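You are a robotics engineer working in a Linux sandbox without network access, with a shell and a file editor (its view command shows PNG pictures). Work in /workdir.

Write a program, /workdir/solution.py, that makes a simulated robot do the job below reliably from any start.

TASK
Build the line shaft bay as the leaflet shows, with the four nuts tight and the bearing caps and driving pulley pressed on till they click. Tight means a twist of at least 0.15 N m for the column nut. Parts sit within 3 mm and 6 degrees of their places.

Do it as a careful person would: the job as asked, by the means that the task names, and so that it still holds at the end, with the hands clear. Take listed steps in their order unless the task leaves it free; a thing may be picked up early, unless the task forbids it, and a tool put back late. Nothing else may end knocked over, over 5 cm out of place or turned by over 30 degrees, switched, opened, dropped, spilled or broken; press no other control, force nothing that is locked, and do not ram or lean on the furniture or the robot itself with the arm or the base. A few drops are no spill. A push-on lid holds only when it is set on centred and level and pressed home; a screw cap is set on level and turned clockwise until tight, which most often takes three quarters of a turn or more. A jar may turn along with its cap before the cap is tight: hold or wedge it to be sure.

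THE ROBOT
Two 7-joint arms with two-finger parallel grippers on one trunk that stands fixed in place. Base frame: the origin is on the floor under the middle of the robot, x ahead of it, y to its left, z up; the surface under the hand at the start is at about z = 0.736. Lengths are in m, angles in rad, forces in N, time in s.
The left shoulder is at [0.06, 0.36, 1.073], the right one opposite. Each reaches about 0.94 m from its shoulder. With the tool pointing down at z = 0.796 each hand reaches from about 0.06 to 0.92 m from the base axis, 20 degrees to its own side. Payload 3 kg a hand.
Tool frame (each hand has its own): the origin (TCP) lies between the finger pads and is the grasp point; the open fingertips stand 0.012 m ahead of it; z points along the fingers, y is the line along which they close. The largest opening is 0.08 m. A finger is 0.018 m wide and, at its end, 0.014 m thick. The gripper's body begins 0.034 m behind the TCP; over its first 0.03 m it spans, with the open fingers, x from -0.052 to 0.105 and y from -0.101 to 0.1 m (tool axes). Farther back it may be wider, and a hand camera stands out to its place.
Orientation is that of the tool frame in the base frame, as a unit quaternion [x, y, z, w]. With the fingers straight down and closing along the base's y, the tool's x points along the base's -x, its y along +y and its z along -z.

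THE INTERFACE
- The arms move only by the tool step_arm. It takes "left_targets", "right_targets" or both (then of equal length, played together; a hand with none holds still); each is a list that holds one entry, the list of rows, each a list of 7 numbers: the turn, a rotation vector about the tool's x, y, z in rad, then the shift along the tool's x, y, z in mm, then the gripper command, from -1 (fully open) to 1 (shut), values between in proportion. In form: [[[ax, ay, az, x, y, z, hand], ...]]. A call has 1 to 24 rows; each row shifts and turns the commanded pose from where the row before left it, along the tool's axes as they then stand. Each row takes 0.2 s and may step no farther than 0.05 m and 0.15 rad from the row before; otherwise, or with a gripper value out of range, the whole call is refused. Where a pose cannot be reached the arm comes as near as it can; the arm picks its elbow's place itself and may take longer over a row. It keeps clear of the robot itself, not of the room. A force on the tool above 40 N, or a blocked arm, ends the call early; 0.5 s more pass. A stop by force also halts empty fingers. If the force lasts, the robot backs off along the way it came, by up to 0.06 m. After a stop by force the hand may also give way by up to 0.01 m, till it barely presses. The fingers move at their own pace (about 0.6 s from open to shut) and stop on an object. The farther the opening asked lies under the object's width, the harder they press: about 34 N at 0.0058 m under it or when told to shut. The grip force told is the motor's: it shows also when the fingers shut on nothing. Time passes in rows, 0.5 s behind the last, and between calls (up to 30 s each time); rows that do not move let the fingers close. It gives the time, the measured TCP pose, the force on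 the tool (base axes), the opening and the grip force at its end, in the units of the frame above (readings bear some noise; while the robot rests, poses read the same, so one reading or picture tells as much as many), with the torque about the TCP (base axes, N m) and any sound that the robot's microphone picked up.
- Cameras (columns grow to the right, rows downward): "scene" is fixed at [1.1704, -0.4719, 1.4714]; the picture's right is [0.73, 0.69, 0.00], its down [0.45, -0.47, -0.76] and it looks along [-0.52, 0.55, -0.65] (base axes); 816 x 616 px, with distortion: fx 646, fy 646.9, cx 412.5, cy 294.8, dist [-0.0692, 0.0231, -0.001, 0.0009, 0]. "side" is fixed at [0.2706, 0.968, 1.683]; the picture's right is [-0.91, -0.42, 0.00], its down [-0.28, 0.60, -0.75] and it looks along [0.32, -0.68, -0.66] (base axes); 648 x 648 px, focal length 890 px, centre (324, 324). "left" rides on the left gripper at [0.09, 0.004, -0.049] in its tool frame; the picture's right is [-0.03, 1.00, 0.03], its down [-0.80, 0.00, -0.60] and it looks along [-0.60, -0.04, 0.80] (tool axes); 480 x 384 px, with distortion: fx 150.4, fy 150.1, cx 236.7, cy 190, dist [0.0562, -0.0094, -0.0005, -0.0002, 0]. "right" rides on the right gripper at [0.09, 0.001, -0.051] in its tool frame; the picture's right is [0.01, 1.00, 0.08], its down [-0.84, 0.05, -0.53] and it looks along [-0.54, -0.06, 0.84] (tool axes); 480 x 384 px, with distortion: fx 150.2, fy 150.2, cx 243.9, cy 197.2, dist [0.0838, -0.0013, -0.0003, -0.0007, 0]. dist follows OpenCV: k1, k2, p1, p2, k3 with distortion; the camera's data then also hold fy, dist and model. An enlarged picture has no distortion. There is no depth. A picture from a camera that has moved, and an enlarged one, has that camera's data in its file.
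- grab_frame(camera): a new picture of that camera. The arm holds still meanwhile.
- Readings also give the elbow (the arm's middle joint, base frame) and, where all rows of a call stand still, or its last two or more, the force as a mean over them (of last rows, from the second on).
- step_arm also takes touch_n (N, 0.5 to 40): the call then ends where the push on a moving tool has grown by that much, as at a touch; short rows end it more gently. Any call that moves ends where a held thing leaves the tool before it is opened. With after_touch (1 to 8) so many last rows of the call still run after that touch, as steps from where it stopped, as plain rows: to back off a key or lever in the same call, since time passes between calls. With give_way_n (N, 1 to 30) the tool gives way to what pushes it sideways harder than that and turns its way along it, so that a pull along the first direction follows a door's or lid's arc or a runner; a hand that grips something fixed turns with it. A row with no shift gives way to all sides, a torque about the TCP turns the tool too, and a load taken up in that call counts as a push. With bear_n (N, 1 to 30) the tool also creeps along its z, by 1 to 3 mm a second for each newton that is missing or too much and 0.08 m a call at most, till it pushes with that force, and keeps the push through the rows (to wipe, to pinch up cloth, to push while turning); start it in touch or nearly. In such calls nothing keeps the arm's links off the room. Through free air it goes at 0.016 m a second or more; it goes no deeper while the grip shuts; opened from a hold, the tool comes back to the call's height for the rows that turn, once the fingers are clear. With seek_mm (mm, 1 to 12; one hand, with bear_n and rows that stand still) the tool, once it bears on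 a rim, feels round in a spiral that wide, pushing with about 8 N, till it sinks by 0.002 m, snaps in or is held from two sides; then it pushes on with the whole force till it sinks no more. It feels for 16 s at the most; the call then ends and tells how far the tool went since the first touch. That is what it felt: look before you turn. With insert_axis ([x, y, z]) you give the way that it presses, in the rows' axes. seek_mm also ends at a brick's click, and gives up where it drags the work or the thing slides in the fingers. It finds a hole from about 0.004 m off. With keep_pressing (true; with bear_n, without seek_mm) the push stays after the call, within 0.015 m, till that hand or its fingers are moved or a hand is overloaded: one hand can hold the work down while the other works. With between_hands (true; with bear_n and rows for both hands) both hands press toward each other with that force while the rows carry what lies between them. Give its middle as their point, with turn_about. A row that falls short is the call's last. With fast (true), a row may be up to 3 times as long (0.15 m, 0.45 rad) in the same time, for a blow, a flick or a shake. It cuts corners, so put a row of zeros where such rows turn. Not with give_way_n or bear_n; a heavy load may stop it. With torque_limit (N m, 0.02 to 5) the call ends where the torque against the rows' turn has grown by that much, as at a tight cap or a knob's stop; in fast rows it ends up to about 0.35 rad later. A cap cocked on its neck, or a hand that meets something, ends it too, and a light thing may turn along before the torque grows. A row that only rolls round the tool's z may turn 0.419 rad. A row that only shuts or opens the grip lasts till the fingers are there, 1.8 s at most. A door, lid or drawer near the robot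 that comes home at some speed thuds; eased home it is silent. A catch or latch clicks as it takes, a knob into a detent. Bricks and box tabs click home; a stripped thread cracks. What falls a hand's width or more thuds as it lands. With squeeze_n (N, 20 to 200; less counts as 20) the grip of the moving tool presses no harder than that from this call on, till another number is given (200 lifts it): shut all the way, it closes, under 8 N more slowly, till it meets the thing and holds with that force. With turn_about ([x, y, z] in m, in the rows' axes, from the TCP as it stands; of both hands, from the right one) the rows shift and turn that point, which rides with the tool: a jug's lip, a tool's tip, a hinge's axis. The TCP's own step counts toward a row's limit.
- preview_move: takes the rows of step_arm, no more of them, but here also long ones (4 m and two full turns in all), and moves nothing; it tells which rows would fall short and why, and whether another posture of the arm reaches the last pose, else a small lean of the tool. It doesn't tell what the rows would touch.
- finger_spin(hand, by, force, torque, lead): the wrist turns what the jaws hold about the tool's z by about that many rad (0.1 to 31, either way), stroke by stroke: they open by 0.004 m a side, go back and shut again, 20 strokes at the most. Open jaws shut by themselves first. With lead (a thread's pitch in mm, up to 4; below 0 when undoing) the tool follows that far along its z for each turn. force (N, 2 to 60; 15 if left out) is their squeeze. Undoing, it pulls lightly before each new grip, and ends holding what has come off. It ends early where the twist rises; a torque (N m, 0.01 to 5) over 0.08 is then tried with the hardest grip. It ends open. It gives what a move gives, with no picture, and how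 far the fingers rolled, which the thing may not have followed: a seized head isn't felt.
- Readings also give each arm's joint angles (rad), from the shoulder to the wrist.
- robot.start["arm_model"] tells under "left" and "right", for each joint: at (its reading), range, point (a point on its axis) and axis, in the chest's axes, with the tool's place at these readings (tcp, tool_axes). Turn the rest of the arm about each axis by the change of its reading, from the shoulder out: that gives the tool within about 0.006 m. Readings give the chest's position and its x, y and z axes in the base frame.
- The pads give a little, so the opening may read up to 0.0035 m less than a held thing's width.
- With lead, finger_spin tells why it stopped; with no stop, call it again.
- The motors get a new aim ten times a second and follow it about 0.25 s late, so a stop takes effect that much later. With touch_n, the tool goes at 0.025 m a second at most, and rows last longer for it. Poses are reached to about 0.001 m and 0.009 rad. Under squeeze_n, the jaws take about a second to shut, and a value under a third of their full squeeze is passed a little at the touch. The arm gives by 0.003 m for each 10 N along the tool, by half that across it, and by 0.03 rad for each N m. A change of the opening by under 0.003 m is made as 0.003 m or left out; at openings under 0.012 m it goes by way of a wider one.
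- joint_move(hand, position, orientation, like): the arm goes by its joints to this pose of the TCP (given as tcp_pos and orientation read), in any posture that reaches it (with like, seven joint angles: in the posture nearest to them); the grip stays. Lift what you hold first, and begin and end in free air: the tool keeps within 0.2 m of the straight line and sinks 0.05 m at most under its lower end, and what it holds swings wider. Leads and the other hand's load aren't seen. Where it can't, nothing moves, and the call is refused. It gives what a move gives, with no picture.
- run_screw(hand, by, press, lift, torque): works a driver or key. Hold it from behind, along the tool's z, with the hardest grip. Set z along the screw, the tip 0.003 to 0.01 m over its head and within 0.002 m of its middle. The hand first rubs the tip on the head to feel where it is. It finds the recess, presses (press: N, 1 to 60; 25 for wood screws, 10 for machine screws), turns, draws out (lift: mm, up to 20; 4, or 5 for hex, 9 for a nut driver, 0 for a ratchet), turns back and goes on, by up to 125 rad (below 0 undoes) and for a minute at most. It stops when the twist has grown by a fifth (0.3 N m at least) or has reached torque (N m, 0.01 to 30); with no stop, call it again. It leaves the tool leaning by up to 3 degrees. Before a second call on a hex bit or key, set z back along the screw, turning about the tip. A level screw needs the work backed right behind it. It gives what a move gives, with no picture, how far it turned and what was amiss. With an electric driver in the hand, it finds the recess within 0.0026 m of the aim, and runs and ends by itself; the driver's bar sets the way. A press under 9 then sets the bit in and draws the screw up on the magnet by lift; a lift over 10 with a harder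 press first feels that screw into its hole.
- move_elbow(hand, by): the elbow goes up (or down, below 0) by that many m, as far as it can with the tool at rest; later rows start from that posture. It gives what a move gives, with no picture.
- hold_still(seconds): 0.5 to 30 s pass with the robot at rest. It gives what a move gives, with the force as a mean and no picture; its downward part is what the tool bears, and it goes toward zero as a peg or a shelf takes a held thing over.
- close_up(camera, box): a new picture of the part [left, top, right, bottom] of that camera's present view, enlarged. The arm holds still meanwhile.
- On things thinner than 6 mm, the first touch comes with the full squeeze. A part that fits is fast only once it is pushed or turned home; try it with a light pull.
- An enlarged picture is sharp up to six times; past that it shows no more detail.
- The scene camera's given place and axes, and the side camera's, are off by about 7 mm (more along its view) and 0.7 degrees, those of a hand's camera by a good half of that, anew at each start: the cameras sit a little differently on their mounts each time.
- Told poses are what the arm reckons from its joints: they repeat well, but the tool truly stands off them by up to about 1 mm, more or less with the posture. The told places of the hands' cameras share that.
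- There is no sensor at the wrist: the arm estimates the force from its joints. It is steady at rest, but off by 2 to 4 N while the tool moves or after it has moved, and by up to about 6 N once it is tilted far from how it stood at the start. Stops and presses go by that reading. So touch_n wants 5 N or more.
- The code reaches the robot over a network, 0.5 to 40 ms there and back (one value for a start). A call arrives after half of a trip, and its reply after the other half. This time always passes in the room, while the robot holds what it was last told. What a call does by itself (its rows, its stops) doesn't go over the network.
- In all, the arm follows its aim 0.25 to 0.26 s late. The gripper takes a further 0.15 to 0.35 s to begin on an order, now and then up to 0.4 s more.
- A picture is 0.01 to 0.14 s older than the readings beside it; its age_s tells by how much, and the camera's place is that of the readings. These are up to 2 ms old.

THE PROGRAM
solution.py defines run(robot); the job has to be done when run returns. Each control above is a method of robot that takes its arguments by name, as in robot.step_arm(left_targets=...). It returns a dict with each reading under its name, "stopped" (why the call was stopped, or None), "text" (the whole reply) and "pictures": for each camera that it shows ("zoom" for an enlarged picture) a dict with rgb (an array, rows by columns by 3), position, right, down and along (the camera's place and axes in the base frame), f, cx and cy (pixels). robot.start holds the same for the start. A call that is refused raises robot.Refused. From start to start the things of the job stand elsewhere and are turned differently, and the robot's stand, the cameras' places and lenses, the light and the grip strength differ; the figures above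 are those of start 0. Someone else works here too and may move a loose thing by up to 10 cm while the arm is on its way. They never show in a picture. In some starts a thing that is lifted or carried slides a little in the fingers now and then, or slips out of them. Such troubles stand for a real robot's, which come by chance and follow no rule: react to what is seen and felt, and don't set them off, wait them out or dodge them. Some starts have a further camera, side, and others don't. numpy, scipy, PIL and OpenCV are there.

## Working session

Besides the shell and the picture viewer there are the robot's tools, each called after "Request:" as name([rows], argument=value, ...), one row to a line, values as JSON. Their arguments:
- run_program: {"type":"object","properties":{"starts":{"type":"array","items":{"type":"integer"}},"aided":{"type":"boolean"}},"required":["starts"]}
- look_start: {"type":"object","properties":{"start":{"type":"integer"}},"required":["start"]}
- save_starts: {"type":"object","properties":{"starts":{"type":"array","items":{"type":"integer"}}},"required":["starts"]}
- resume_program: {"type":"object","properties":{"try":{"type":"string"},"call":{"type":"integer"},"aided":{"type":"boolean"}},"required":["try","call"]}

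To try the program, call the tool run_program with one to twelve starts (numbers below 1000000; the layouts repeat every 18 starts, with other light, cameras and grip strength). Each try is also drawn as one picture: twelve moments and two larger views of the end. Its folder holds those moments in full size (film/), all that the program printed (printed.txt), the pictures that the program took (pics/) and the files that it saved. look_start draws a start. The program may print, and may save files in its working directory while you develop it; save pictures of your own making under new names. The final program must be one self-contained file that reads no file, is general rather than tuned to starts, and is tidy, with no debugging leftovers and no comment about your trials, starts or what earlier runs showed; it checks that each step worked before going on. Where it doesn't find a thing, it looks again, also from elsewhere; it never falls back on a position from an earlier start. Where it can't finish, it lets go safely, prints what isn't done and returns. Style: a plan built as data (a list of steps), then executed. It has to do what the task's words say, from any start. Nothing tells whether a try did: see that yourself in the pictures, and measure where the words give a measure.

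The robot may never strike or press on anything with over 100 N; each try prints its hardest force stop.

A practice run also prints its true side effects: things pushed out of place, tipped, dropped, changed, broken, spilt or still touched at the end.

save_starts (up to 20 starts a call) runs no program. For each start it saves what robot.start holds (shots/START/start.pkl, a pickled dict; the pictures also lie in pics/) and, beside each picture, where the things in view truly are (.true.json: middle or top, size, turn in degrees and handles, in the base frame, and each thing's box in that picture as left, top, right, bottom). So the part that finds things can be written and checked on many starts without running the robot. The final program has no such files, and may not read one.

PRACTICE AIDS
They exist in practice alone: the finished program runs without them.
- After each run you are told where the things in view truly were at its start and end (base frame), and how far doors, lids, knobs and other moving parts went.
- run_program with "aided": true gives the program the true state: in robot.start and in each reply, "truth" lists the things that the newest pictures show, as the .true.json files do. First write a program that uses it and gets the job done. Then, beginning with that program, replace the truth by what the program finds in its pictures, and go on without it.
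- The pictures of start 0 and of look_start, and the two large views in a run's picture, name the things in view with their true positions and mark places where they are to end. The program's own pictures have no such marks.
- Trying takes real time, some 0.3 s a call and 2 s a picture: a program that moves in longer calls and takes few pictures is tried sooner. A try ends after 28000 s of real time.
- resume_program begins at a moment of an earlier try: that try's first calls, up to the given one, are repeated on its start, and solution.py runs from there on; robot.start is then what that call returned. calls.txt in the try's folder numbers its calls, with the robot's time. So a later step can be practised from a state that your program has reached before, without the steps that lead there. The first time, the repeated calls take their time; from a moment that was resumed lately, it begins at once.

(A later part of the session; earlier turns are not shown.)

```bash
cd /workdir && cat src/40_arm.py src/50_bench.py
```

```text
# ---------------------------------------------------------------- the arms

OPEN, SHUT = 80.0, 0.0
ARM_LENGTH, WRIST_OFFSET, HAND_LENGTH = 719.4, 88.0, 207.0


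class Arm:
    """One arm with its gripper and its camera."""

    def __init__(self, rig, side):
        self.rig, self.side = rig, side
        self.sign = 1 if side == "left" else -1
        start = rig.robot.start
        self.shoulder = 1000 * (np.array(start["chest position"]) + start["arm_model"][side]["point"][0])
        self.lens = start["pictures"][side]
        self.mount = inverse(self.pose) @ camera_pose(self.lens)
        self.camera_error = np.zeros(6)
        self.white = np.ones(3, np.float32)
        self.opening = OPEN
        self.settled, self.busy = True, False
        self.held, self.grasp, self.width = None, None, 0.0

    # readings

    def reading(self, name):
        return self.rig.readings[f"{self.side}_{name}"]

    @property
    def pose(self):
        return frame(Rotation.from_quat(self.reading("orientation")).as_matrix(), 1000 * np.array(self.reading("tcp_pos")))

    @property
    def gap(self):
        return 1000 * self.reading("finger_gap")

    @property
    def force(self):
        return np.array(self.reading("contact_force"))

    @property
    def twist(self):
        return self.reading("moment")[2]

    @property
    def grips_part(self):
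        return abs(self.gap - self.width + 1) < 3

    # reach

    def wrist(self, pose):
        flange = pose[:3, 3] - HAND_LENGTH * pose[:3, 2]
        inward = self.shoulder - flange
        inward -= pose[:3, 2] * (inward @ pose[:3, 2])
        return flange + WRIST_OFFSET * inward / np.linalg.norm(inward)

    def slack(self, pose):
        """How much farther the arm could stretch at this pose."""
        return ARM_LENGTH - np.linalg.norm(self.wrist(pose) - self.shoulder)

    def outward(self, point):
        return bearing_of(np.asarray(point)[:3] - self.shoulder)

    def roll(self, pose):
        """The last joint's angle, about; it runs from -209 to 119 degrees."""
        return wrap(self.sign * (hand_yaw(pose) - self.outward(self.wrist(pose))) + 45) - 45

    def reaches(self, pose, slack=10):
        return self.slack(pose) >= slack and -200 < self.roll(pose) < 108 and self.sign * pose[1, 3] > -260

    def drawn_in(self, pose, slack=4):
        """The pose, brought towards the shoulder as far as is needed to reach it."""
        for _ in range(6):
            lack = slack - self.slack(pose)
            if lack < 0.05:
                break
            pose = turn(z=self.outward(pose[:3, 3])) @ shift(-lack) @ turn(z=-self.outward(pose[:3, 3])) @ pose
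        return pose

    # moves

    def rows(self, poses, step):
        """Rows that lead from where the tool is through the poses; None gives a row that stands still."""
        rows, here, grip = [], self.pose, 1 - self.opening / 40
        for pose in poses:
            if pose is None:
                rows.append([0, 0, 0, 0, 0, 0, grip])
                continue
            only_rolls = np.allclose(here[:, 2:], pose[:, 2:], atol=1e-7)
            count = int(np.ceil(max(distance(here, pose) / step, angle_between(here, pose) / (23 if only_rolls else 8), 0.01)))
            stops = [blend(here, pose, k / count) for k in range(count + 1)]
            for a, b in zip(stops, stops[1:]):
                rows.append([*np.radians(turn_between(a, b)), *apply(inverse(a), b[:3, 3]), grip])
            here = pose
        return [[round(float(value), 6) for value in row] for row in rows]

    def move(self, *poses, step=40.0, opening=None, **options):
        """Set the fingers, if asked, and go straight through the poses; returns why the arm stopped early, or None."""
        if opening is not None:
            self.opening, poses = float(np.clip(opening, SHUT, OPEN)), (None, *poses)
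        rows = self.rows(poses, step)
        self.settled = False
        for first in range(0, len(rows), 24):
            stopped = self.rig.call("step_arm", **{f"{self.side}_targets": [rows[first:first + 24]]}, **options)["stopped"]
            if self.held and not self.grips_part:
                raise Trouble(f"the {self.held.kind.name} slipped out of the fingers")
            if stopped:
                break
        return stopped

    def glide(self, *poses, **options):
        """A move in which nothing is to be touched."""
        stopped = self.move(*poses, **options)
        if stopped:
            raise Trouble(f"the {self.side} arm was stopped: {stopped}")

    def bear_down(self, force, **options):
        """Press straight down with a force, however the hand leans."""
        self.move(None, None, bear_n=force, insert_axis=[float(value) for value in -self.pose[2, :3]], **options)

    def sweep(self, start, goal):
        """Poses from start to goal that turn the wrist the way round that its range allows."""
        yaw = hand_yaw(start)
        swing = (self.sign * (self.roll(goal) - self.roll(start))
                 + wrap(self.outward(self.wrist(goal)) - self.outward(self.wrist(start))))
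        first, last = (frame(turn(z=-angle)[:3, :3] @ pose[:3, :3], pose[:3, 3])
                       for pose, angle in ((start, yaw), (goal, yaw + swing)))
        count = int(max(distance(start, goal) / 36, (abs(swing) + angle_between(first, last)) / 7.5)) + 1
        poses = [blend(first, last, k / count) for k in range(count + 1)]
        return [self.drawn_in(frame(turn(z=yaw + swing * k / count)[:3, :3] @ pose[:3, :3], pose[:3, 3]))
                for k, pose in enumerate(poses)]

    def arrive(self, pose):
        """Go to a pose nearby and take out most of what the joints' friction leaves over."""
        self.glide(pose, step=15)
        for _ in range(2):
            if np.linalg.norm((self.pose - pose)[:3, 3] * (1, 1, 0.5)) > 0.8:
                self.glide(blend(self.pose, pose, 0.7))

    def settle(self):
        if not self.settled:
            self.rig.call("hold_still", seconds=0.5)
            self.settled = True

    # pictures

    def camera_at(self, pose):
        return pose @ self.mount @ nudge(self.camera_error)

    def raw_pixels(self, points, pose):
        lens = self.lens
        local = apply(inverse(self.camera_at(pose)), points)
        local[:, 2] = np.maximum(local[:, 2], 0.4 * np.linalg.norm(local[:, :2], axis=1))
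        matrix = np.array([[lens["f"], 0, lens["cx"]], [0, lens.get("fy", lens["f"]), lens["cy"]], [0, 0, 1]], float)
        bend = np.array(lens.get("dist", np.zeros(5)), float)
        return cv2.projectPoints(local[:, None], np.zeros(3), np.zeros(3), matrix, bend)[0][:, 0]

    def look(self, points=None):
        """An enlarged picture that just holds the points, or the whole view."""
        self.settle()
        size = np.array(self.lens["rgb"].shape[1::-1])
        low, high = np.zeros(2), size
        if points is not None:
            pixels = np.clip(self.raw_pixels(points, self.pose), 0, size)
            half = size / 2 * np.clip((1.1 * np.ptp(pixels, axis=0) / size).max(), 1 / 6, 1)
            centre = np.clip((pixels.min(0) + pixels.max(0)) / 2, half, size - half)
            low, high = centre - half, centre + half
        reply = self.rig.call("close_up", camera=self.side, box=[int(round(value)) for value in (*low, *high)])
        return View(reply["pictures"]["zoom"], self)


class Rig:
    """The robot, its latest readings and the sounds heard so far."""

    def __init__(self, robot):
        self.robot, self.readings, self.sounds = robot, dict(robot.start), []
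        self.arms = [Arm(self, "left"), Arm(self, "right")]

    def call(self, control, **arguments):
        reply = getattr(self.robot, control)(**arguments)
        self.readings.update(reply)
        if reply.get("heard"):
            self.sounds.append(str(reply["heard"]))
        return reply

    def move_both(self, *poses):
        """One short step of both hands at once."""
        for arm in self.arms:
            arm.settled = False
        self.call("step_arm", **{f"{arm.side}_targets": [arm.rows([pose], 40)] for arm, pose in zip(self.arms, poses)})

    @property
    def clicked(self):
        return any("snap" in sound or "click" in sound for sound in self.sounds)


# ---------------------------------------------------------------- the parts and the bench they lie on

@dataclass
class Grip:
    """The tool's pose in a part's frame, the width that it grips there, and how much it is to be avoided."""
    pose: np.ndarray
    width: float
    cost: float


def grip_pose(tips, yaw, lean, x=0.0):
    """The tool with the lowest edge of its fingertips at a height."""
    return hand_pose((x, 0, tips + 12 * np.cos(np.radians(lean)) + 9 * np.sin(np.radians(abs(lean)))), yaw, lean)


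def grips(width, tips, yaws, leans, rolls=(0,), x=0.0, cost=0.0):
    return [Grip(turn(x=roll) @ grip_pose(tips, yaw, lean, x), width, cost + max(0, -lean) / 2)
            for yaw, lean, roll in itertools.product(yaws, leans, rolls)]


@dataclass(eq=False)
class Kind:
    name: str
    count: int
    shape: Shape
    period: float                   # the turn about the vertical after which it looks the same; 0 if it is round
    colour: str
    grips: list
    depth: float                    # how far it goes into its seat
    on: tuple                       # the shapes that it sits on
    joints: tuple = ((0, 0, 5),)    # where it meets them
    rest: float = 0.0               # the height of its origin over the table
    holder: Shape = None            # what it lies in at first
    rolls: tuple = (0,)             # turns about its x that leave it the same

    @property
    def symmetries(self):
        return [turn(z=yaw) @ turn(x=roll) for yaw in np.arange(0, 360, self.period or 15) for roll in self.rolls]

    def yaws(self, within, step):
        """Turns about the vertical between which its corners move by step."""
        if not self.period:
            return [0]
        count = int(min(within, self.period / 2) / np.degrees(step / np.hypot(*self.shape.high[:2])) + 0.7)
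        return np.linspace(-1, 1, 2 * count + 1) * min(within, self.period / 2) if count else [0]


AROUND, SQUARE, LENGTHWISE, CROSSWISE = range(0, 360, 15), (0, 90, 180, 270), (0, 180), (90, 270)
LEANS, ROLLS = (0, 10, -10, 20, -20, 30, -30), range(-50, 51, 10)
KINDS = {kind.name: kind for kind in (
    Kind("column", 4, COLUMN, 90, "green",
         grips(24, 91.5, SQUARE, LEANS + (-40,)) + grips(6, 106, AROUND, LEANS + (40, -40, 50, -50, -60), cost=30),
         depth=10.5, on=(DECK,)),
    Kind("pulley", 1, PULLEY, 180, "blue", grips(52, -7, LENGTHWISE, LEANS, LEANS[:3]),
         depth=18, on=(SHAFT, CAP), joints=((-12, 0, 0),), rest=30, holder=RACK, rolls=ROLLS),
    Kind("nut", 4, NUT, 0, "warm", grips(24, 2.5, AROUND, LEANS + (-40,)),
         depth=7, on=(COLUMN, GIRDER), joints=((0, 0, 0),)),
    Kind("bearing", 2, BEARING, 180, "warm",
         grips(32, 10.5, LENGTHWISE, LEANS) + grips(16, 10.5, CROSSWISE, LEANS, cost=15), depth=7, on=(GIRDER,)),
    Kind("cap", 2, CAP, 180, "warm",
         grips(33, 2, LENGTHWISE, LEANS) + grips(16, 4.5, CROSSWISE, LEANS, cost=25), depth=6.5, on=(BEARING, SHAFT)),
    Kind("girder", 2, GIRDER, 180, "black", grips(24, 2.5, CROSSWISE, LEANS),
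         depth=30, on=(COLUMN,), joints=((0, -STUD_Y, 10), (0, STUD_Y, 10))),
    Kind("shaft", 1, SHAFT, 360, "any", grips(10, -10, LENGTHWISE, LEANS[:3], LEANS, x=-11),
         depth=20, on=(BEARING,), joints=((-FRAME_X - SHAFT_X, 0, 0), (FRAME_X - SHAFT_X, 0, 0)),
         rest=32.5, holder=CRADLE, rolls=ROLLS))}

# For each colour, the heights over the table at which its parts show it, and how long their patches can be.
PATCHES = {"green": ((10, 50, 90), 8, 70), "blue": ((38,), 16, 90), "black": ((10,), 110, 200),
           "any": ((16,), 150, 280), "warm": ((10,), 12, 70)}


@dataclass(eq=False)
class Thing:
    shape: Shape
    pose: np.ndarray
    kind: Kind = None
    seat: np.ndarray = None     # its place in the floor's frame, once it sits there

    @property
    def cloud(self):
        return apply(self.pose, self.shape.cloud)

    def surround(self, margin):
        """The corners of a box round it."""
        return apply(self.pose, box(*np.c_[self.shape.low - margin, self.shape.high + margin].ravel()))


def gap_to(boxes, pose, cloud):
    """For each box in the frame of pose, how far the nearest point of the cloud is from it."""
    local = apply(inverse(pose), cloud)
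    local = local[((local > boxes[:, 0::2].min(0) - 30) & (local < boxes[:, 1::2].max(0) + 30)).all(1)][:, None]
    outside = np.maximum(np.maximum(boxes[:, 0::2] - local, local - boxes[:, 1::2]), 0)
    return np.sqrt((outside ** 2).sum(2).min(0, initial=900))


def room_round(shape, pose, cloud):
    return gap_to(np.c_[shape.low, shape.high].reshape(1, 6), pose, cloud)[0]


@dataclass
class Transfer:
    """One way to bring a part from where it is to a goal."""
    cost: float
    part: Thing
    arm: Arm
    grip: Grip
    goal: np.ndarray
    opening: float = OPEN


class Bench:
    """What is known of the table and of the things on it, and what the hands can do among them."""

    def __init__(self, arms):
        self.arms, self.table = arms, 740.0
        self.parts, self.fixtures = [], []
        self.floor = np.eye(4)
        self.top = np.zeros(CELLS.shape[:2], bool)      # the cells that are known to be on the table

    def things(self, *without):
        """All that stands on the table."""
        held = [arm.held for arm in self.arms]
        things = [Thing(FLOOR, self.floor), Thing(DECK, self.floor, seat=np.eye(4))] + self.fixtures + self.parts
        return [thing for thing in things if thing not in without and thing not in held]

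    def cloud(self, *without):
        return np.vstack([thing.cloud for thing in self.things(*without)])

    def missing(self):
        return [kind for kind in KINDS.values() if sum(part.kind is kind for part in self.parts) < kind.count]

    def loose(self, kind):
        return [part for part in self.parts if part.kind is kind and part.seat is None]

    def seated(self, kind, seat):
        """The part that sits at this seat, or None."""
        return next((part for part in self.parts
                     if part.kind is kind and part.seat is not None and distance(part.seat, seat) < 20), None)

    def place_floor(self, floor):
        self.floor = floor
        for part in self.parts:
            if part.seat is not None:
                part.pose = floor @ part.seat

    def hand_clear(self, pose, opening, cloud, fingers=1.0, body=7.0):
        """Whether the hand at this pose keeps its distance from the cloud and the table."""
        boxes = gripper_boxes(opening)
        lowest = pose[2, 3] + np.minimum(boxes[:, 0::2] * pose[2, :3], boxes[:, 1::2] * pose[2, :3]).sum(1)
        room = np.minimum(gap_to(boxes, pose, cloud), lowest - self.table)
        return room[:4].min() >= fingers and room[4:].min() >= body

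    def way_in(self, pose, opening, cloud):
        """Whether the open hand can come straight down to this pose."""
        return all(self.hand_clear(shift(z=up) @ pose, opening, cloud) for up in (0, 15, 35, 60, 100, 150))

    @staticmethod
    def strain(arm, pose):
        """How awkward a pose is for an arm."""
        return max(0, 30 - arm.slack(pose)) + 0.04 * abs(arm.roll(pose) + 20) + tilt_of(pose @ DOWN) / 2

    def transfer(self, part, start, goals, arms):
        """The best way to take the part from start to one of the goals, or None."""
        ways = []
        for arm, grip in itertools.product(arms, part.kind.grips):
            if arm.reaches(start @ grip.pose, 6):
                cost = grip.cost + self.strain(arm, start @ grip.pose)
                ways += [Transfer(cost + self.strain(arm, goal @ grip.pose), part, arm, grip, goal)
                         for goal in goals if arm.reaches(goal @ grip.pose, 6)]
        cloud, openings = self.cloud(part), {}
        for way in sorted(ways, key=lambda way: way.cost):
            grip = way.grip
            if id(grip) not in openings:
                openings[id(grip)] = next((grip.width + play for play in (22, 14, 7)
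                                           if self.way_in(start @ grip.pose, grip.width + play, cloud)), None)
            if openings[id(grip)] and self.way_in(way.goal @ grip.pose, grip.width + 7, cloud):
                way.opening = openings[id(grip)]
                return way
        return None

    def spots(self, part):
        """Free places for a part, with room for the fingers; the nearest to both shoulders come first."""
        taken = covered(thing.cloud for thing in self.things(part))
        free = grown(self.top, -8) & ~grown(taken, 6)
        farther = np.max([np.linalg.norm(CELLS - arm.shoulder[:2], axis=2) for arm in self.arms], axis=0)
        costs = np.where(grown(taken, 34), np.inf, farther + 20 * grown(taken, 44))
        spots = []
        for yaw in np.arange(0, part.kind.period or 1, 15):
            footprint = covered([apply(level(*CELLS[20, 20], 0, yaw), part.shape.corners)])[:41, :41]
            left = np.where(cv2.erode(free.astype(np.uint8), footprint.astype(np.uint8)), costs, np.inf)
            for _ in range(4):
                point = CELLS.reshape(-1, 2)[left.argmin()]
                spots.append((left.min(), level(*point, self.table, yaw)))
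                left[np.linalg.norm(CELLS - point, axis=2) < 35] = np.inf
        return [spot for cost, spot in sorted(spots, key=lambda entry: entry[0]) if cost < np.inf]

    def choose(self, kind, seat, arms):
        """The best next transfer towards filling a seat, and whether it ends there and not at a spot on the way."""
        goals = [self.floor @ seat @ symmetry for symmetry in kind.symmetries]
        ways = [self.transfer(part, part.pose, goals, arms) for part in self.loose(kind)]
        choices = [(way.cost, way, True) for way in ways if way]
        for part in self.loose(kind) if not kind.holder else ():
            for tried, spot in enumerate(self.spots(part)):
                if any(cost < 45 + 10 * tried for cost, _, _ in choices):
                    break
                second = self.transfer(part, spot, goals, arms)
                first = second and self.transfer(part, part.pose, [spot @ same for same in kind.symmetries], self.arms)
                if first:
                    choices.append((30 + first.cost + second.cost, first, False))
        if not choices:
            raise Trouble(f"no hand can bring a {kind.name} to its place")
        return min(choices, key=lambda choice: choice[0])[1:]

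    def best_pose(self, poses, opening, arms, touched):
        """The arm and the pose, of pairs of a cost and a pose, that is best for touching a thing."""
        cloud = self.cloud(touched)
        choices = [(cost + self.strain(arm, pose), arm, pose) for arm in arms for cost, pose in poses if arm.reaches(pose, 6)]
        for _, arm, pose in sorted(choices, key=lambda choice: choice[0]):
            if self.way_in(pose, opening, cloud):
                return arm, pose
        raise Trouble(f"no hand can get at the {touched.kind.name}")

    def stroke(self, nut, opening):
        """The arm and the poses, round the nut's seat, of the longest clockwise stroke that a hand can make."""
        cloud, strokes = self.cloud(nut), []
        seat = shift(*nut.pose[:2, 3], self.table + GIRDER_TOP_Z)
        for arm, lean in itertools.product(self.arms, (0, 10, -20, -30, -40)):
            step = 7.5 if lean else 22.5
            rolls = np.arange(-196, 108, step)[::-arm.sign]
            poses = [grip_pose(7, arm.outward(seat[:3, 3]) + arm.sign * roll, lean) for roll in rolls]
            for free, run in itertools.groupby(poses, lambda pose: arm.reaches(seat @ pose, 9)
                                               and self.hand_clear(seat @ pose, opening, cloud)):
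                run = list(run)
                run = run[max(0, len(run) - 22) // 2:][:22]
                if free and len(run) > 3:
                    slack = min(arm.slack(seat @ pose) for pose in run)
                    strokes.append((step * (len(run) - 1) - abs(lean) + min(slack, 100) / 10, arm, run))
        if not strokes:
            raise Trouble("no hand can get round the nut")
        return max(strokes, key=lambda stroke: stroke[0])[1:]

    def route(self, arm, goal):
        """The legs of the lowest way up, across and down that passes everything with room to spare."""
        cloud, start = self.cloud(), arm.pose
        lowest = max(start[2, 3], goal[2, 3], 0 if arm.held else self.table + 170)
        for height in lowest + np.arange(0, 300, 15):
            across = arm.sweep(*(shift(z=height - pose[2, 3]) @ pose for pose in (start, goal)))
            if all(self.hand_clear(pose, arm.gap, cloud, 12, 15)
                   and (not arm.held or room_round(arm.held.shape, pose @ arm.grasp, cloud) >= 12) for pose in across):
                return [across[:1], across[1:], [arm.drawn_in(goal)]]
        raise Trouble("no free way for the hand")
```

```bash
cd /workdir && cat src/60_survey.py src/70_skills.py
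```

```text
# ---------------------------------------------------------------- getting about and finding things

STANDS = ((640, 130), (640, 430), (740, 280), (560, 280), (720, 0), (540, 60), (560, 540), (730, 500), (650, 280))
SURE, LIKELY = 0.55, 0.4    # shares of a shape's edges that have to be met: to find it, and to confirm it


class Surveyor:
    """Moves the hands through free air and finds out where things are."""

    def __init__(self, robot):
        self.rig = Rig(robot)
        self.arms = self.rig.arms
        self.bench = Bench(self.arms)
        self.last_seen = None

    def home(self, arm):
        return hand_pose((400, arm.sign * 430, self.bench.table + 310), 0)

    def travel(self, arm, goal):
        """Bring a hand to a pose in free air, with the other one out of the way unless it is busy."""
        other = self.arms[arm is self.arms[0]]
        if not other.busy and distance(other.pose, self.home(other)) > 5:
            self.go(other, self.home(other))
        self.go(arm, goal)

    def go(self, arm, goal):
        for leg in self.bench.route(arm, goal):
            if len(leg) > 1 or distance(arm.pose, leg[0]) > 1.5 or angle_between(arm.pose, leg[0]) > 1:
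                arm.glide(*leg)

    def stands(self, near=None):
        """Bring the hands, one after the other, to places from which they look over the table."""
        stands = [(arm, hand_pose((x, arm.sign * y, self.bench.table + height), 0, -20))
                  for height in (300, 240) for x, y in STANDS for arm in self.arms]
        if near is not None:
            stands.sort(key=lambda stand: distance(stand[1], shift(70, 0, 450) @ near))
        for arm, pose in stands:
            self.travel(arm, pose)
            if not arm.held and arm.opening != OPEN:
                arm.move(opening=OPEN)
            yield arm

    def hiders(self, thing):
        """The shapes near a thing that may stand in front of it."""
        for arm in self.arms:
            if arm.held:
                arm.held.pose = arm.pose @ arm.grasp
        return [(other.shape, other.pose) for other in self.bench.parts
                if other is not thing and distance(other.pose, thing.pose) < 200]

    def survey(self):
        pad_views = [self.calibrate(arm) for arm in self.arms]
        self.find_floor()
        for arm, views in zip(self.arms, pad_views):
            self.measure_floor(arm, views)
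        self.find_leaflet()
        self.find_parts()

    def calibrate(self, arm):
        """Find the camera's place on the hand from pictures of the finger pads, which are returned."""
        for x, y in STANDS:
            self.travel(arm, hand_pose((x, arm.sign * (y + 200), self.bench.table + 240), 0, -25))
            views = []
            for opening in (OPEN, 24):
                arm.move(opening=opening)
                views += [arm.look(apply(arm.pose, slab(36, 26, -14, 18, y=side * (opening / 2 + 5)))) for side in SIDES]
            arm.move(opening=OPEN)
            if calibrate_on_pads(arm, views) > 0.7:
                arm.white = table_white(arm.look(), self.bench.table)
                return views
        raise Trouble(f"the {arm.side} camera does not show the finger pads")

    def find_floor(self):
        bench = self.bench
        for arm in self.stands():
            view = arm.look()
            for point in patches(chart(view, colour_masks(view)["warm"], [bench.table + DECK_Z]), 190, 330):
                guess = level(*point, bench.table, -90)
                close = arm.look(apply(guess, slab(380, 330, 0, 30)))
                poses = [shift(z=z) @ guess @ turn(z=yaw) for yaw in range(-50, 51, 2) for z in (-8, 0, 8)]
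                finds = search(DECK, poses, [close], 24, 3)
                floor, met = max((fit(DECK, pose, [close], (4, 4, 8, 0, 0, 2), reaches=WIDE) for pose in finds),
                                 key=lambda found: found[1])
                if met > LIKELY:
                    bench.place_floor(floor)
                    return
        raise Trouble("the bay floor is not to be seen")

    def measure_floor(self, arm, pad_views):
        """Look at the floor from three sides, for its exact place and for that of the camera."""
        bench, views = self.bench, []
        for yaw in (-70, 0, 70):
            point = bench.floor[:3, 3] + (-40, 0, 220)
            self.travel(arm, hand_pose(point, 0.6 * arm.outward(point) + yaw))
            views.append(arm.look(apply(bench.floor, FLOOR.corners)))
        floor, met = calibrate(arm, pad_views, views, bench.floor, (8, 6) + WIDE)
        if met < LIKELY:
            raise Trouble("the bay floor could not be measured")
        bench.floor, bench.table = floor, floor[2, 3]

    def find_leaflet(self):
        """The leaflet stands behind the floor, where the hands have to keep clear of it."""
        bench = self.bench
        poses = [bench.floor @ level(-30, 220, 0, yaw) for yaw in range(-44, 45, 2)]
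        for aside in (120, 30, 220):
            views = []
            for arm in self.arms[::-1]:
                self.travel(arm, hand_pose((640, bench.floor[1, 3] + arm.sign * aside, bench.table + 300), 0, 10))
                views.append(arm.look())
            pose, met = max((fit(LEAFLET, find, views, (10, 10, 0, 0, 0, 3), reaches=(8, 6) + FINE)
                             for find in search(LEAFLET, poses, views, 190, 4)), key=lambda found: found[1])
            if met > 0.45:
                bench.fixtures.append(Thing(LEAFLET, pose))
                return

    def find_parts(self, near=None):
        """Look from stand after stand till all parts are known."""
        for arm in self.stands(near) if self.bench.missing() else ():
            self.scan(arm)
            if not self.bench.missing():
                self.bench.top |= covered([self.bench.cloud()])
                return
        if self.bench.missing():
            raise Trouble(f"a {self.bench.missing()[0].name} is not to be seen")

    def scan(self, arm):
        """Look closely at each patch of colour that no known thing accounts for."""
        view, bench = arm.look(), self.bench
        masks, below = colour_masks(view), view.pose[:2, 3]
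        bench.top |= chart(view, ~masks["any"], [bench.table]) & (np.linalg.norm(CELLS - below, axis=2) < 340)
        for colour, (heights, shortest, longest) in PATCHES.items():
            kinds = [kind for kind in KINDS.values() if kind.colour == colour]
            cells = chart(view, masks[colour] & ~silhouettes(view, bench.things()), bench.table + np.array(heights))
            for point in patches(cells, shortest, longest):
                if np.linalg.norm(point - below) < 340 and set(kinds) & set(bench.missing()):
                    self.identify(arm, kinds, point)

    def identify(self, arm, kinds, point):
        """Add the part near a point to the bench, if it is of one of these kinds and still missing."""
        bench, finds = self.bench, []
        radius, height = np.max([(np.hypot(*kind.shape.high[:2]), kind.rest + kind.shape.high[2]) for kind in kinds], axis=0)
        span, step = 10 + radius / 6, 1.2 + radius / 80
        view = arm.look(apply(shift(*point, bench.table), rod(2 * (radius + span), 0, height)))
        for kind in kinds:
            part = Thing(kind.shape, shift(*point, bench.table + kind.rest), kind)
            part.pose, met = best_fit(kind.shape, [part.pose @ turn(z=yaw) for yaw in kind.yaws(180, 2 * step)], [view], span,
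                                      (3, 3, 0.5, 0, 0, 5 if kind.period else 0), self.hiders(part), step)
            finds.append((met, part))
        met, part = max(finds, key=lambda find: find[0])
        if met > SURE and part.kind in bench.missing() and all(distance(part.pose, other.pose) > 15 for other in bench.parts):
            bench.parts.append(part)
            if part.kind.holder:
                bench.fixtures = [thing for thing in bench.fixtures if thing.shape is not part.kind.holder]
                bench.fixtures.append(Thing(part.kind.holder, part.pose))


# ---------------------------------------------------------------- handling the parts

class Builder(Surveyor):
    """Takes parts, puts them in their seats and makes them fast."""

    # seeing closely

    def sight(self, arm, part, views, span):
        """Add a picture of a loose part to the views and correct its pose; a part that has gone is forgotten."""
        kind = part.kind
        views.append(arm.look(part.surround(span + 4)))
        poses = [part.pose @ turn(z=yaw) for yaw in (kind.yaws(12, 1.5) if len(views) == 1 else (0,))]
        pose, met = best_fit(part.shape, poses, views, span, (2, 2, 1, 0, 0, 3 if kind.period else 0), self.hiders(part))
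        if met < LIKELY:
            self.forget(part)
            raise Trouble(f"the {kind.name} is not where it was")
        part.pose = pose

    def forget(self, part):
        self.bench.parts.remove(part)
        self.last_seen = part.pose

    def sight_held(self, arm):
        """Measure how the held part sits in the fingers; returns how far that is from what was thought."""
        part, before = arm.held, arm.grasp
        arm.settle()
        part.pose = arm.pose @ arm.grasp
        views = [arm.look(part.surround(8))]
        if np.ptp(part.shape.corners, axis=0).max() > 80:
            views += [arm.look(apply(part.pose @ shift(*joint), slab(50, 50, -22, 22))) for joint in part.kind.joints]
        pose, met = fit(part.shape, part.pose, views, (0.7, 0.3, 0.5, 0.3, 0.7, 0.4), reaches=(2,) + FINE, axes=arm.pose)
        if met < 0.65:
            pitches = [arm.pose @ turn(y=pitch) @ arm.grasp for pitch in np.arange(-15, 16, 1.5)]
            for find in search(part.shape, pitches, views, 12, plane=arm.pose[:3, [0, 2]].T):
                slid = fit(part.shape, find, views, (2, 0.3, 2, 0.5, 3, 0.8), reaches=(2,) + FINE, axes=arm.pose)
                if slid[1] > met + 0.08:
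                    pose, met = slid
        if met > 0.25:
            arm.grasp = inverse(arm.pose) @ pose
        return np.linalg.norm(apply(arm.grasp, part.kind.joints) - apply(before, part.kind.joints), axis=1).max()

    def sight_floor(self, arm):
        """Follow the floor if it has shifted a little."""
        bench = self.bench
        view, hiders = arm.look(apply(bench.floor, slab(270, 196, 10, 30))), self.hiders(Thing(DECK, bench.floor))
        floor, met = fit(DECK, bench.floor, [view], (3, 3, 0, 0, 0, 1.5), hiders, WIDE)
        if met < LIKELY:
            self.floor_moved = True
            raise Trouble("the bay floor is not where it was")
        bench.place_floor(floor)

    def sight_seat(self, arm, kind, seat, views):
        """Add pictures of the places where a part is to sit; returns the floor's pose as they tell it."""
        floor = self.bench.floor
        views += [arm.look(apply(floor @ seat @ shift(*joint), slab(52, 52, -18, 18))) for joint in kind.joints]
        supports = [thing for thing in self.bench.things() if thing.seat is not None and thing.shape in kind.on]

        def placer(camera, thing):
            return lambda x: (camera, floor @ nudge(x) @ thing.seat)

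        sights = [Sight(view, thing.shape, placer(view.pose, thing), self.hiders(thing))
                  for view in views for thing in supports
                  if thing.shape is DECK or any(room_round(thing.shape, thing.seat, apply(seat, [joint])) < 25
                                                for joint in kind.joints)]
        x, met, _ = adjust(sights, (2, 2, 1, 0, 0, 0.5 if len(kind.joints) > 1 else 0), (3, 2) + FINE)
        if met < 0.3:
            raise Trouble(f"the seat of the {kind.name} is not to be seen")
        return floor @ nudge(x)

    def inspect(self, arm, part, floor):
        """Check that a part which was let go sits in its seat; if not, it counts as loose again."""
        pose = floor @ part.seat
        views = [arm.look(apply(pose @ shift(*joint), slab(52, 52, -10, 30))) for joint in part.kind.joints]
        found, met = fit(part.shape, pose, views, (0.5, 0.5, 3, 1, 1, 1), self.hiders(part), (4, 3, 2) + FINE)
        off = np.linalg.norm(apply(found, part.kind.joints) - apply(pose, part.kind.joints), axis=1).max()
        if met < 0.3:
            self.forget(part)
            raise Trouble(f"the {part.kind.name} is not in its seat")
        if off > 2.5:
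            part.pose, part.seat = found, None
            raise Trouble(f"the {part.kind.name} is {off:.1f} mm off its seat")

    # taking and setting down

    def take(self, way):
        arm, part, grip, views = way.arm, way.part, way.grip, []
        self.travel(arm, shift(z=80) @ part.pose @ grip.pose)
        arm.move(opening=way.opening)
        self.sight(arm, part, views, 9)
        arm.glide(arm.drawn_in(shift(z=35) @ part.pose @ grip.pose))
        self.sight(arm, part, views, 3)
        arm.arrive(part.pose @ grip.pose)
        arm.move(opening=SHUT)
        arm.width = grip.width
        if not arm.grips_part:
            self.forget(part)
            raise Trouble(f"the fingers missed the {part.kind.name}")
        arm.held, arm.grasp, self.taken_from = part, inverse(arm.pose) @ part.pose, part.pose
        arm.grasp[1, 3] = 0
        arm.glide(shift(z=25) @ arm.pose, step=10)
        self.sight_held(arm)

    def release(self, arm, pose, seat=None):
        part, arm.held = arm.held, None
        part.pose, part.seat = pose, seat
        arm.move(opening=arm.width + 7)
        arm.glide(arm.drawn_in(shift(z=45) @ arm.pose), step=15)
        return part

    def set_down(self, arm, spot):
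        self.travel(arm, shift(z=25) @ spot @ inverse(arm.grasp))
        self.sight_held(arm)
        rest = spot @ inverse(arm.grasp)
        arm.glide(shift(z=5) @ rest, step=10)
        arm.move(shift(z=-2) @ rest, step=2, touch_n=6)
        self.release(arm, spot)

    def fetch(self, kind, seat, arms):
        """Get a part into a hand that reaches the seat with it; returns the arm and the seat as the part will lie."""
        while not any(arm.held for arm in arms):
            way, direct = self.bench.choose(kind, seat, arms)
            self.take(way)
            self.aim = inverse(self.bench.floor) @ way.goal
            if not direct:
                self.set_down(way.arm, way.goal)
        self.rig.sounds.clear()
        return next(arm for arm in arms if arm.held), self.aim

    # the steps of the plan

    def place(self, kind, seat):
        """Lower a part into its seat and push it home."""
        arm, seat = self.fetch(kind, seat, self.arms)
        bench, views = self.bench, []
        self.travel(arm, shift(z=kind.depth + 50) @ bench.floor @ seat @ inverse(arm.grasp) @ shift(y=30))
        self.sight_floor(arm)
        floor = self.sight_seat(arm, kind, seat, views)
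        arm.glide(arm.drawn_in(shift(z=kind.depth + 10) @ floor @ seat @ inverse(arm.grasp)), step=20)
        self.sight_held(arm)
        floor = self.sight_seat(arm, kind, seat, views)
        home = floor @ seat @ inverse(arm.grasp)
        arm.arrive(shift(z=kind.depth + 2) @ home)
        arm.move(shift(z=-0.5) @ home, step=3, touch_n=7)
        for options in ({}, {"seek_mm": 2}):
            arm.bear_down(12, **options)
            if arm.pose[2, 3] < home[2, 3] + 2:
                self.inspect(arm, self.release(arm, bench.floor @ seat, seat), floor)
                return
        raise Trouble(f"the {kind.name} does not go into its seat")

    def locate(self, arm, part, views):
        """Add a picture of a seated part to the views; returns its pose as this hand sees it."""
        views.append(arm.look(part.surround(8)))
        poses = [shift(z=up) @ part.pose for up in (0, -2, -4, -6, 2)]
        pose, met = max((fit(part.shape, pose, views, (1, 1, 3, 0, 0, 0), self.hiders(part), (3, 2) + FINE) for pose in poses),
                        key=lambda found: found[1])
        if met < 0.3:
            raise Trouble(f"the {part.kind.name} is not to be seen in its seat")
        return pose

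    def tighten(self, kind, seat):
        """Run a nut down its stud, stroke by stroke, till the shut fingers slip round it."""
        nut, opening = self.bench.seated(kind, seat), 33
        arm, stroke = self.bench.stroke(nut, opening)
        seat = shift(*(self.bench.floor @ seat)[:3, 3])
        self.travel(arm, shift(z=50) @ seat @ stroke[0])
        arm.move(opening=opening)
        views = []
        centre = self.locate(arm, nut, views)
        arm.glide(*(shift(z=25) @ seat @ pose for pose in stroke[:len(stroke) // 2]))
        centre = self.locate(arm, nut, views)
        seat[:2, 3] = centre[:2, 3]
        arm.glide(*(shift(z=25) @ seat @ pose for pose in stroke[len(stroke) // 2::-1]))
        arm.arrive(seat @ stroke[0])
        turned_by, swing = 0.0, 7.5 * (len(stroke) - 1)
        while turned_by < 2900:
            arm.move(*(shift(z=-0.4 - k / 48) @ seat @ pose for k, pose in enumerate(stroke) if k), opening=SHUT)
            arm.move(*(seat @ pose for pose in stroke[-2::-1]), opening=opening)
            turned_by += swing
        arm.glide(arm.drawn_in(shift(z=30) @ arm.pose), step=15)
        self.locate(arm, nut, [])
        nut.seat[2, 3] = GIRDER_TOP_Z
        self.bench.place_floor(self.bench.floor)

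    def press(self, kind, seat):
        """Push a cap down with the shut fingertips till it clicks."""
        cap = self.bench.seated(kind, seat)
        top = shift(*apply(cap.pose, (0, 0, cap.shape.high[2])))
        poses = [(0, top @ hand_pose((0, 0, 0), yaw, lean) @ shift(z=-12)) for yaw in AROUND for lean in (0, 10, 20)]
        arm, pose = self.bench.best_pose(poses, SHUT, self.arms, cap)
        self.travel(arm, shift(z=30) @ pose)
        pose = self.locate(arm, cap, []) @ inverse(cap.pose) @ pose
        arm.move(opening=SHUT)
        arm.arrive(shift(z=3) @ pose)
        for force in (20, 28, 36):
            if not self.rig.clicked:
                arm.bear_down(force)
        arm.glide(arm.drawn_in(shift(z=30) @ pose), step=15)
        if not self.rig.clicked:
            raise Trouble("the cap did not click")

    def mount(self, kind, seat):
        """Slide the pulley onto the shaft and press it till it clicks, with the other hand behind the shaft's far end."""
        back, arm = self.arms
        bench, shaft = self.bench, self.bench.seated(KINDS["shaft"], SHAFT_SEAT)
        end = SHAFT_SEAT @ shift(SHAFT.low[0])
        poses = [(0, bench.floor @ end @ turn(x=roll) @ shift(-9, 0, 5) @ hand_pose((0, 0, 0), -90))
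                 for roll in ROLLS]
        behind = inverse(bench.floor) @ bench.best_pose(poses, SHUT, [back], shaft)[1]
        views = []
        self.travel(back, bench.floor @ shift(-30, 0, 50) @ behind)
        back.move(opening=SHUT)
        floor = self.sight_seat(back, kind, end @ shift(12), views)
        back.glide(floor @ shift(-25, 0, 15) @ behind, step=20)
        floor = self.sight_seat(back, kind, end @ shift(12), views)
        back.glide(floor @ shift(-8) @ behind, step=10)
        back.arrive(floor @ shift(-0.5) @ behind)
        back.busy = True

        arm, seat = self.fetch(kind, shift(25) @ seat, [arm])
        seat, views = shift(-25) @ seat, []
        self.travel(arm, bench.floor @ shift(45, 0, 70) @ seat @ inverse(arm.grasp))
        floor = self.sight_seat(arm, kind, seat, views)
        arm.glide(floor @ shift(30, 0, 38) @ seat @ inverse(arm.grasp), step=20)
        floor = self.sight_seat(arm, kind, seat, views)
        self.sight_held(arm)
        home, axis = floor @ seat @ inverse(arm.grasp), floor[:3, 0]
        arm.glide(shift(*axis * 25) @ home, step=15)
        arm.arrive(shift(*axis * 20) @ home)
        arm.move(shift(*axis * -1) @ home, step=3, touch_n=6)
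        for _ in range(14):
            if self.rig.clicked:
                break
            self.rig.move_both(shift(*axis * 0.8) @ back.pose, shift(*axis * -0.8) @ arm.pose)
        arm.look(apply(arm.pose, slab(60, 60, -30, 30)))
        self.release(arm, bench.floor @ seat, seat)
        back.glide(shift(*axis * -10) @ back.pose, step=5)
        back.busy = False

    def recover(self):
        """Get the hands clear after a trouble and look for what is missing."""
        for arm in self.arms:
            if arm.held and not arm.grips_part:
                arm.held.pose, arm.held = self.taken_from, None
            if arm.pose[2, 3] < self.bench.table + 220:
                arm.move(arm.drawn_in(shift(z=40) @ arm.pose), step=10, opening=None if arm.held else arm.gap + 8)
            arm.busy = False
        self.find_parts(self.last_seen)
```

```bash
cd /workdir && cat src/80_plan.py dev.py build.py lg.sh solution.py truth.py t12.py; ls runs states data
```

```text
# ---------------------------------------------------------------- the plan

SHAFT_SEAT = shift(SHAFT_X, 0, SHAFT_Z)
FRAMES = [side * FRAME_X for side in SIDES]

# Each step: what is done, to which kind of part, and at which seat in the floor's frame.
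PLAN = [
    *[(Builder.place, "column", shift(x, y, DECK_Z)) for x, y in SOCKETS],
    *[(Builder.place, "girder", shift(x, 0, CAPITAL_Z)) for x in FRAMES],
    *[step for x, y in SOCKETS for step in ((Builder.place, "nut", shift(x, y, GIRDER_TOP_Z + 6.7)),
                                            (Builder.tighten, "nut", shift(x, y, GIRDER_TOP_Z)))],
    *[(Builder.place, "bearing", shift(x, 0, GIRDER_TOP_Z)) for x in FRAMES],
    (Builder.place, "shaft", SHAFT_SEAT),
    *[step for x in FRAMES for step in ((Builder.place, "cap", shift(x, 0, CHEEK_Z + 1)),
                                        (Builder.press, "cap", shift(x, 0, CHEEK_Z)))],
    (Builder.mount, "pulley", SHAFT_SEAT @ shift(PULLEY_X)),
]
"""Development hooks: logging, overlay pictures, truth in place of the survey."""
import sys,os,pickle,time,inspect
sys.path.insert(0,'/workdir')
import main
from main import *
from truth import truth
np.set_printoptions(precision=2,suppress=True,linewidth=200)
LOG=open('log.txt','w');N=[0,0];T0=time.time()
def log(*a): print(*a,file=LOG,flush=True)
def start_no(): return int(os.getcwd().split('start')[-1].split('_')[0])
def p6(T): return np.r_[T[:3,3],Rotation.from_matrix(T[:3,:3]).as_rotvec(degrees=True)]
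def who(n=2):
    out=[];f=sys._getframe(n)
    while f and len(out)<3:
        nm=f.f_code.co_name
        if nm[0]!='<' and nm not in('best_fit','fit','move','glide','settle','w','bear_down','move_both'): out.append(nm)
        f=f.f_back
    return '<'.join(out)
_call=Rig.call
def call(self,control,**kw):
    r=_call(self,control,**kw);N[0]+=1
    sd=kw.get('hand') or kw.get('camera') or ('left' if 'left_targets' in kw else 'right' if 'right_targets' in kw else getattr(self,'last','right'))
    self.last=sd
    if control not in('close_up','grab_frame'):
        a=self.arms[sd=='right'];e=0
        ex={k:v for k,v in kw.items() if 'targets' not in k and k not in('seconds','insert_axis')}
        lines=[l for l in r['text'].splitlines() if not l.startswith(('left_','right_','t:','chest')) and 'joints allow' not in l]
        log(f"#{N[0]} t{r['t']:.0f} {control[:4]} {sd[0]} {who()} {ex or ''} p{a.pose[:3,3].round(1)} F{a.force.round(1)} M{a.twist:.2f} g{a.gap:.1f}", ' | '.join(lines)[:300])
    return r
Rig.call=call
_adjust=main.adjust
def shape_name(sh): return next((k for k,v in vars(main).items() if v is sh),'PAD')
def adjust_(sights,spread,reaches):
    x,met,l=_adjust(sights,spread,reaches)
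    if not DRAW[0] or (who().startswith('identify') and met<.45): return x,met,l
    N[1]+=1;os.makedirs('ov',exist_ok=True);ims=[]
    ims={}
    for s in sights:
        v=s.view;cam,pose=s.place(x)
        if id(v) not in ims: ims[id(v)]=(255*(np.clip(v.rgb,0,255)/255)**.8).astype(np.uint8)
        _,px,_,_=v.edges(s.shape,v.pose@inverse(cam)@pose,s.others,s.of_hand)
        for q in px.round().astype(int): ims[id(v)][q[1],q[0]]=(0,255,0) if s.shape is not COLUMN else (255,0,255)
    cv2.imwrite(f'ov/{N[1]:03d}.jpg',np.hstack(list(ims.values())[-4:])[...,::-1],[1,92])
    log(f"   fit{N[1]} {who()} {shape_name(sights[-1].shape)} met {met:.2f} len {l:.0f} x {x}")
    return x,met,l
DRAW=[True]
main.adjust=adjust_
def true_bench(B,s):
    T=truth(s%18);f=T['bay floor'][0];b=B.bench
    z=truth(s)['bay floor'][0]['foot_top_z'][0]*1000 if os.path.exists(f'/workdir/shots/{s}') else 741
    F=level(f['centre'][0]*1000,f['centre'][1]*1000,z,f['yaw'])
    if F[0,1]<0: F=F@turn(z=180)
    b.floor,b.table=F,z
    for n,k in (('bay column','column'),('bay girder','girder'),('column nut','nut'),('shaft bearing','bearing'),('line shaft','shaft'),('bearing cap','cap')):
        for t in T[n]:
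            K=KINDS[k];b.parts.append(Thing(K.shape,level(t['centre'][0]*1000,t['centre'][1]*1000,z+K.rest,t['yaw']+90*(k=='shaft')),K))
    b.fixtures.append(Thing(LEAFLET,F@shift(0,150,0)))
    for a in B.arms:
        px=a.lens['rgb'].reshape(-1,3).astype(np.float32);pale=px[(px.max(1)-px.min(1)<.3*px.max(1))&(px.max(1)>110)]
        a.white=np.median(pale,0)
def save(B,tag):
    st=dict(n=N[0],floor=B.bench.floor,table=B.bench.table,top=B.bench.top,aim=getattr(B,'aim',None),sounds=B.rig.sounds,
        parts=[(p.kind.name,p.pose,p.seat) for p in B.bench.parts],fix=[(shape_name(p.shape),p.pose) for p in B.bench.fixtures],
        arms=[dict(camera_error=a.camera_error,white=a.white,opening=a.opening,width=a.width,grasp=a.grasp,mount=a.mount,lens=a.lens,shoulder=a.shoulder,held=B.bench.parts.index(a.held) if a.held else None) for a in B.arms])
    os.makedirs('/workdir/states',exist_ok=True)
    pickle.dump(st,open(f'/workdir/states/{start_no()}_{tag}.pkl','wb'));log('== saved',tag,'call',N[0],'real',round(time.time()-T0))
def restore(robot,tag):
    st=pickle.load(open(f'/workdir/states/{start_no()}_{tag}.pkl','rb'));N[0]=st['n']
    s0=pickle.load(open('/workdir/shots/0/start.pkl','rb'))
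    class R:
        start={**s0,**robot.start,'pictures':s0['pictures']}
        def __getattr__(s,k): return getattr(robot,k)
    B=Builder(R());b=B.bench;b.floor,b.table,b.top,B.aim,B.rig.sounds=st['floor'],st['table'],st['top'],st['aim'],st['sounds']
    b.parts=[Thing(KINDS[k].shape,p,KINDS[k],s) for k,p,s in st['parts']];b.fixtures=[Thing(getattr(main,k),p) for k,p in st['fix']]
    for a,d in zip(B.arms,st['arms']):
        vars(a).update(d);a.held=None if d['held'] is None else b.parts[d['held']]
    return B
def run_plan(robot,first=0,last=99,tries=3):
    B=restore(robot,str(first)) if first else Builder(robot)
    try:
        if not first: B.survey()
        for k,(action,name,seat) in list(enumerate(PLAN))[first:last]:
            save(B,str(k));log('=====',k,action.__name__,name)
            for t in range(tries):
                try: action(B,KINDS[name],seat);break
                except Trouble as e:
                    log('!!',e);print('!!',k,name,N[0],e);B.recover()
            else: raise Trouble('gave up')
        save(B,str(k+1))
        for a in B.arms: B.go(a,B.home(a))
    except (Trouble,robot.Refused) as e: log('!!!!',e);print('FAILED',N[0],e)
    print('real',round(time.time()-T0))
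import glob
open('/workdir/main.py','w').write(''.join(open(f).read() for f in sorted(glob.glob('/workdir/src/*.py'))).rstrip()+'\n')
#!/bin/bash
# lg.sh run from to : compact log between call numbers
awk -v a=$2 -v b=$3 '/^#/{n=substr($1,2)+0} n>=a && n<=b' runs/$1/log.txt | sed 's/<run_plan//; s/<run / /; s/  */ /g; s/<fetch<place//; s/\[ /[/g; s/ \]/]/g' | cut -c1-${4:-170}
import sys
sys.path.insert(0,'/workdir')
from dev import *
def nutangle(B,arm,c):
    r=B.rig.call('grab_frame',camera='side')
    for t in r.get('truth',[]):
        if t['name']=='column nut' and np.linalg.norm(np.array(t['centre'][:2])*1000-c[:2])<10: log('      truth',t['centre'],t['yaw'])
def strokes(B,arm,seat,stroke,n,**o):
    for i in range(n):
        st=arm.move(*(shift(z=-.8)@seat@p for p in stroke),opening=SHUT,**o)
        done=min(range(len(stroke)),key=lambda k:angle_between(arm.pose,seat@stroke[k]));log('      got',done,'of',len(stroke)-1)
        arm.move(*(seat@p for p in stroke[done::-1]),opening=33);nutangle(B,arm,seat[:3,3])
        if st and done<len(stroke)/2: return
def run(robot):
    B=restore(robot,'11');b=B.bench;L,R=B.arms;K=KINDS['nut']
    R.move(opening=33);R.move(shift(z=20)@R.pose)
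    nut=b.seated(K,PLAN[11][2]);arm,stroke=b.stroke(nut,33);log(arm.side,len(stroke))
    seat=shift(*(b.floor@PLAN[11][2])[:3,3]);seat[:2,3]=(774.9,-45.8)
    B.go(R,shift(z=20)@seat@stroke[0]);R.arrive(seat@stroke[0])
    strokes(B,R,seat,stroke,8,torque_limit=.15);strokes(B,R,seat,stroke[:4],1,torque_limit=.2);strokes(B,R,seat,stroke[:4],1,torque_limit=.25);strokes(B,R,seat,stroke[:4],2)
    R.move(shift(z=30)@R.pose);nut.seat[2,3]=140;b.place_floor(b.floor)
    for t in range(3):
        try: B.place(K,PLAN[12][2]);break
        except Trouble as e: log('!!',e);B.recover()
    nut=b.seated(K,PLAN[13][2]);arm,stroke=b.stroke(nut,33);seat=shift(*(b.floor@PLAN[13][2])[:3,3])
    B.travel(R,shift(z=30)@seat@stroke[0]);R.move(opening=33);seat[:2,3]=B.locate(R,nut,[])[:2,3];R.arrive(seat@stroke[0])
    strokes(B,R,seat,stroke,6,torque_limit=.15)
    lean=[grip_pose(7,R.outward(seat[:3,3])-roll,-40) for roll in np.arange(-196,-128,7.5)]
    R.move(shift(z=20)@R.pose);B.go(R,shift(z=20)@seat@lean[0]);R.arrive(seat@lean[0])
    strokes(B,R,seat,lean,12,torque_limit=.15);strokes(B,R,seat,lean,3,torque_limit=.15);strokes(B,R,seat,lean,3)
    R.move(shift(z=20)@R.pose);B.go(R,shift(z=20)@seat@stroke[0]);R.arrive(seat@stroke[0]);strokes(B,R,seat,stroke[:4],2)
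    R.move(shift(z=30)@R.pose);nut.seat[2,3]=140;b.place_floor(b.floor)
    for k,(action,name,seat) in list(enumerate(PLAN))[14:]:
        log('=====',k,action.__name__,name)
        for t in range(3):
            try: action(B,KINDS[name],seat);break
            except Trouble as e: log('!!',e);print('!!',k,name,N[0],e);B.recover()
        else: return
    for a in B.arms: B.go(a,B.home(a))
import json,glob
def truth(s):
    T={}
    for f in glob.glob(f'/workdir/shots/{s}/pics/*.true.json'):
        for t in json.load(open(f))['things']: T[(t['name'],tuple(t['centre']))]=t
    by={}
    for (n,c),t in sorted(T.items()): by.setdefault(n,[]).append(t)
    return by
import pickle,time,sys
from main import *
from truth import truth
np.set_printoptions(precision=0,suppress=True,linewidth=200)
class R: pass
seats=[('column',shift(x,y,20)) for x,y in SOCKETS]+[('girder',shift(x,0,124)) for x in (-75,75)]+[('nut',shift(x,y,147)) for x,y in SOCKETS]+[('bearing',shift(x,0,140)) for x in (-75,75)]+[('shaft',shift(12.7,0,155.6))]+[('cap',shift(x,0,163.3)) for x in (-75,75)]
for s in range(18):
    r=R();r.start=pickle.load(open(f'shots/{s}/start.pkl','rb'))
    B=Builder(r);b=B.bench;t0=time.time()
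    T=truth(s);f=T['bay floor'][0];z=f['foot_top_z'][0]*1000
    F=level(f['centre'][0]*1000,f['centre'][1]*1000,z,f['yaw'])
    if F[0,1]<0: F=F@turn(z=180)
    b.floor,b.table=F,z
    for n,k in (('bay column','column'),('bay girder','girder'),('column nut','nut'),('shaft bearing','bearing'),('line shaft','shaft'),('bearing cap','cap')):
        for t in T[n]:
            K=KINDS[k];b.parts.append(Thing(K.shape,level(t['centre'][0]*1000,t['centre'][1]*1000,z+K.rest,t['yaw']+90*(k=='shaft')),K))
    b.fixtures.append(Thing(LEAFLET,F@shift(-50,180,0)))
    b.top=covered([np.vstack([b.cloud(),apply(F,[(-400,-270,0),(400,-270,0)])])])
    out=[]
    for k,seat in seats:
        K=KINDS[k]
        for _ in range(3):
            try: w,d=b.choose(K,seat,b.arms)
            except Trouble: out.append(k[:3]+':NONE');p=b.loose(K)[0];p.seat=seat;p.pose=F@seat;break
            out.append(f"{k[:1] if d else '>'}:{w.arm.side[0]}{w.cost:.0f}"+('*' if w.grip.width==6 else ''))
            w.part.pose=w.goal
            if d: w.part.seat=inverse(F)@w.goal;break
    print(s,' '.join(out),round(time.time()-t0))
data:
calres.pkl
sv0.pkl
sv7.pkl

runs:
002_start14
003_start14
004_start14
005_start14
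006_start14
008_start0
008_start12
008_start21
008_start6
009_start16
010_start16
011_start16
012_start16
013_start16
014_start16
015_start16
016_start0
016_start7
017_start1
018_start1
019_start1

states:
16_cal.pkl
16_caps.pkl
16_cols.pkl
16_girders.pkl
16_nuts2.pkl
16_prepulley.pkl
16_shaft.pkl
1_0.pkl
1_1.pkl
1_10.pkl
1_11.pkl
1_2.pkl
1_3.pkl
1_4.pkl
1_5.pkl
1_6.pkl
1_7.pkl
1_8.pkl
1_9.pkl
```

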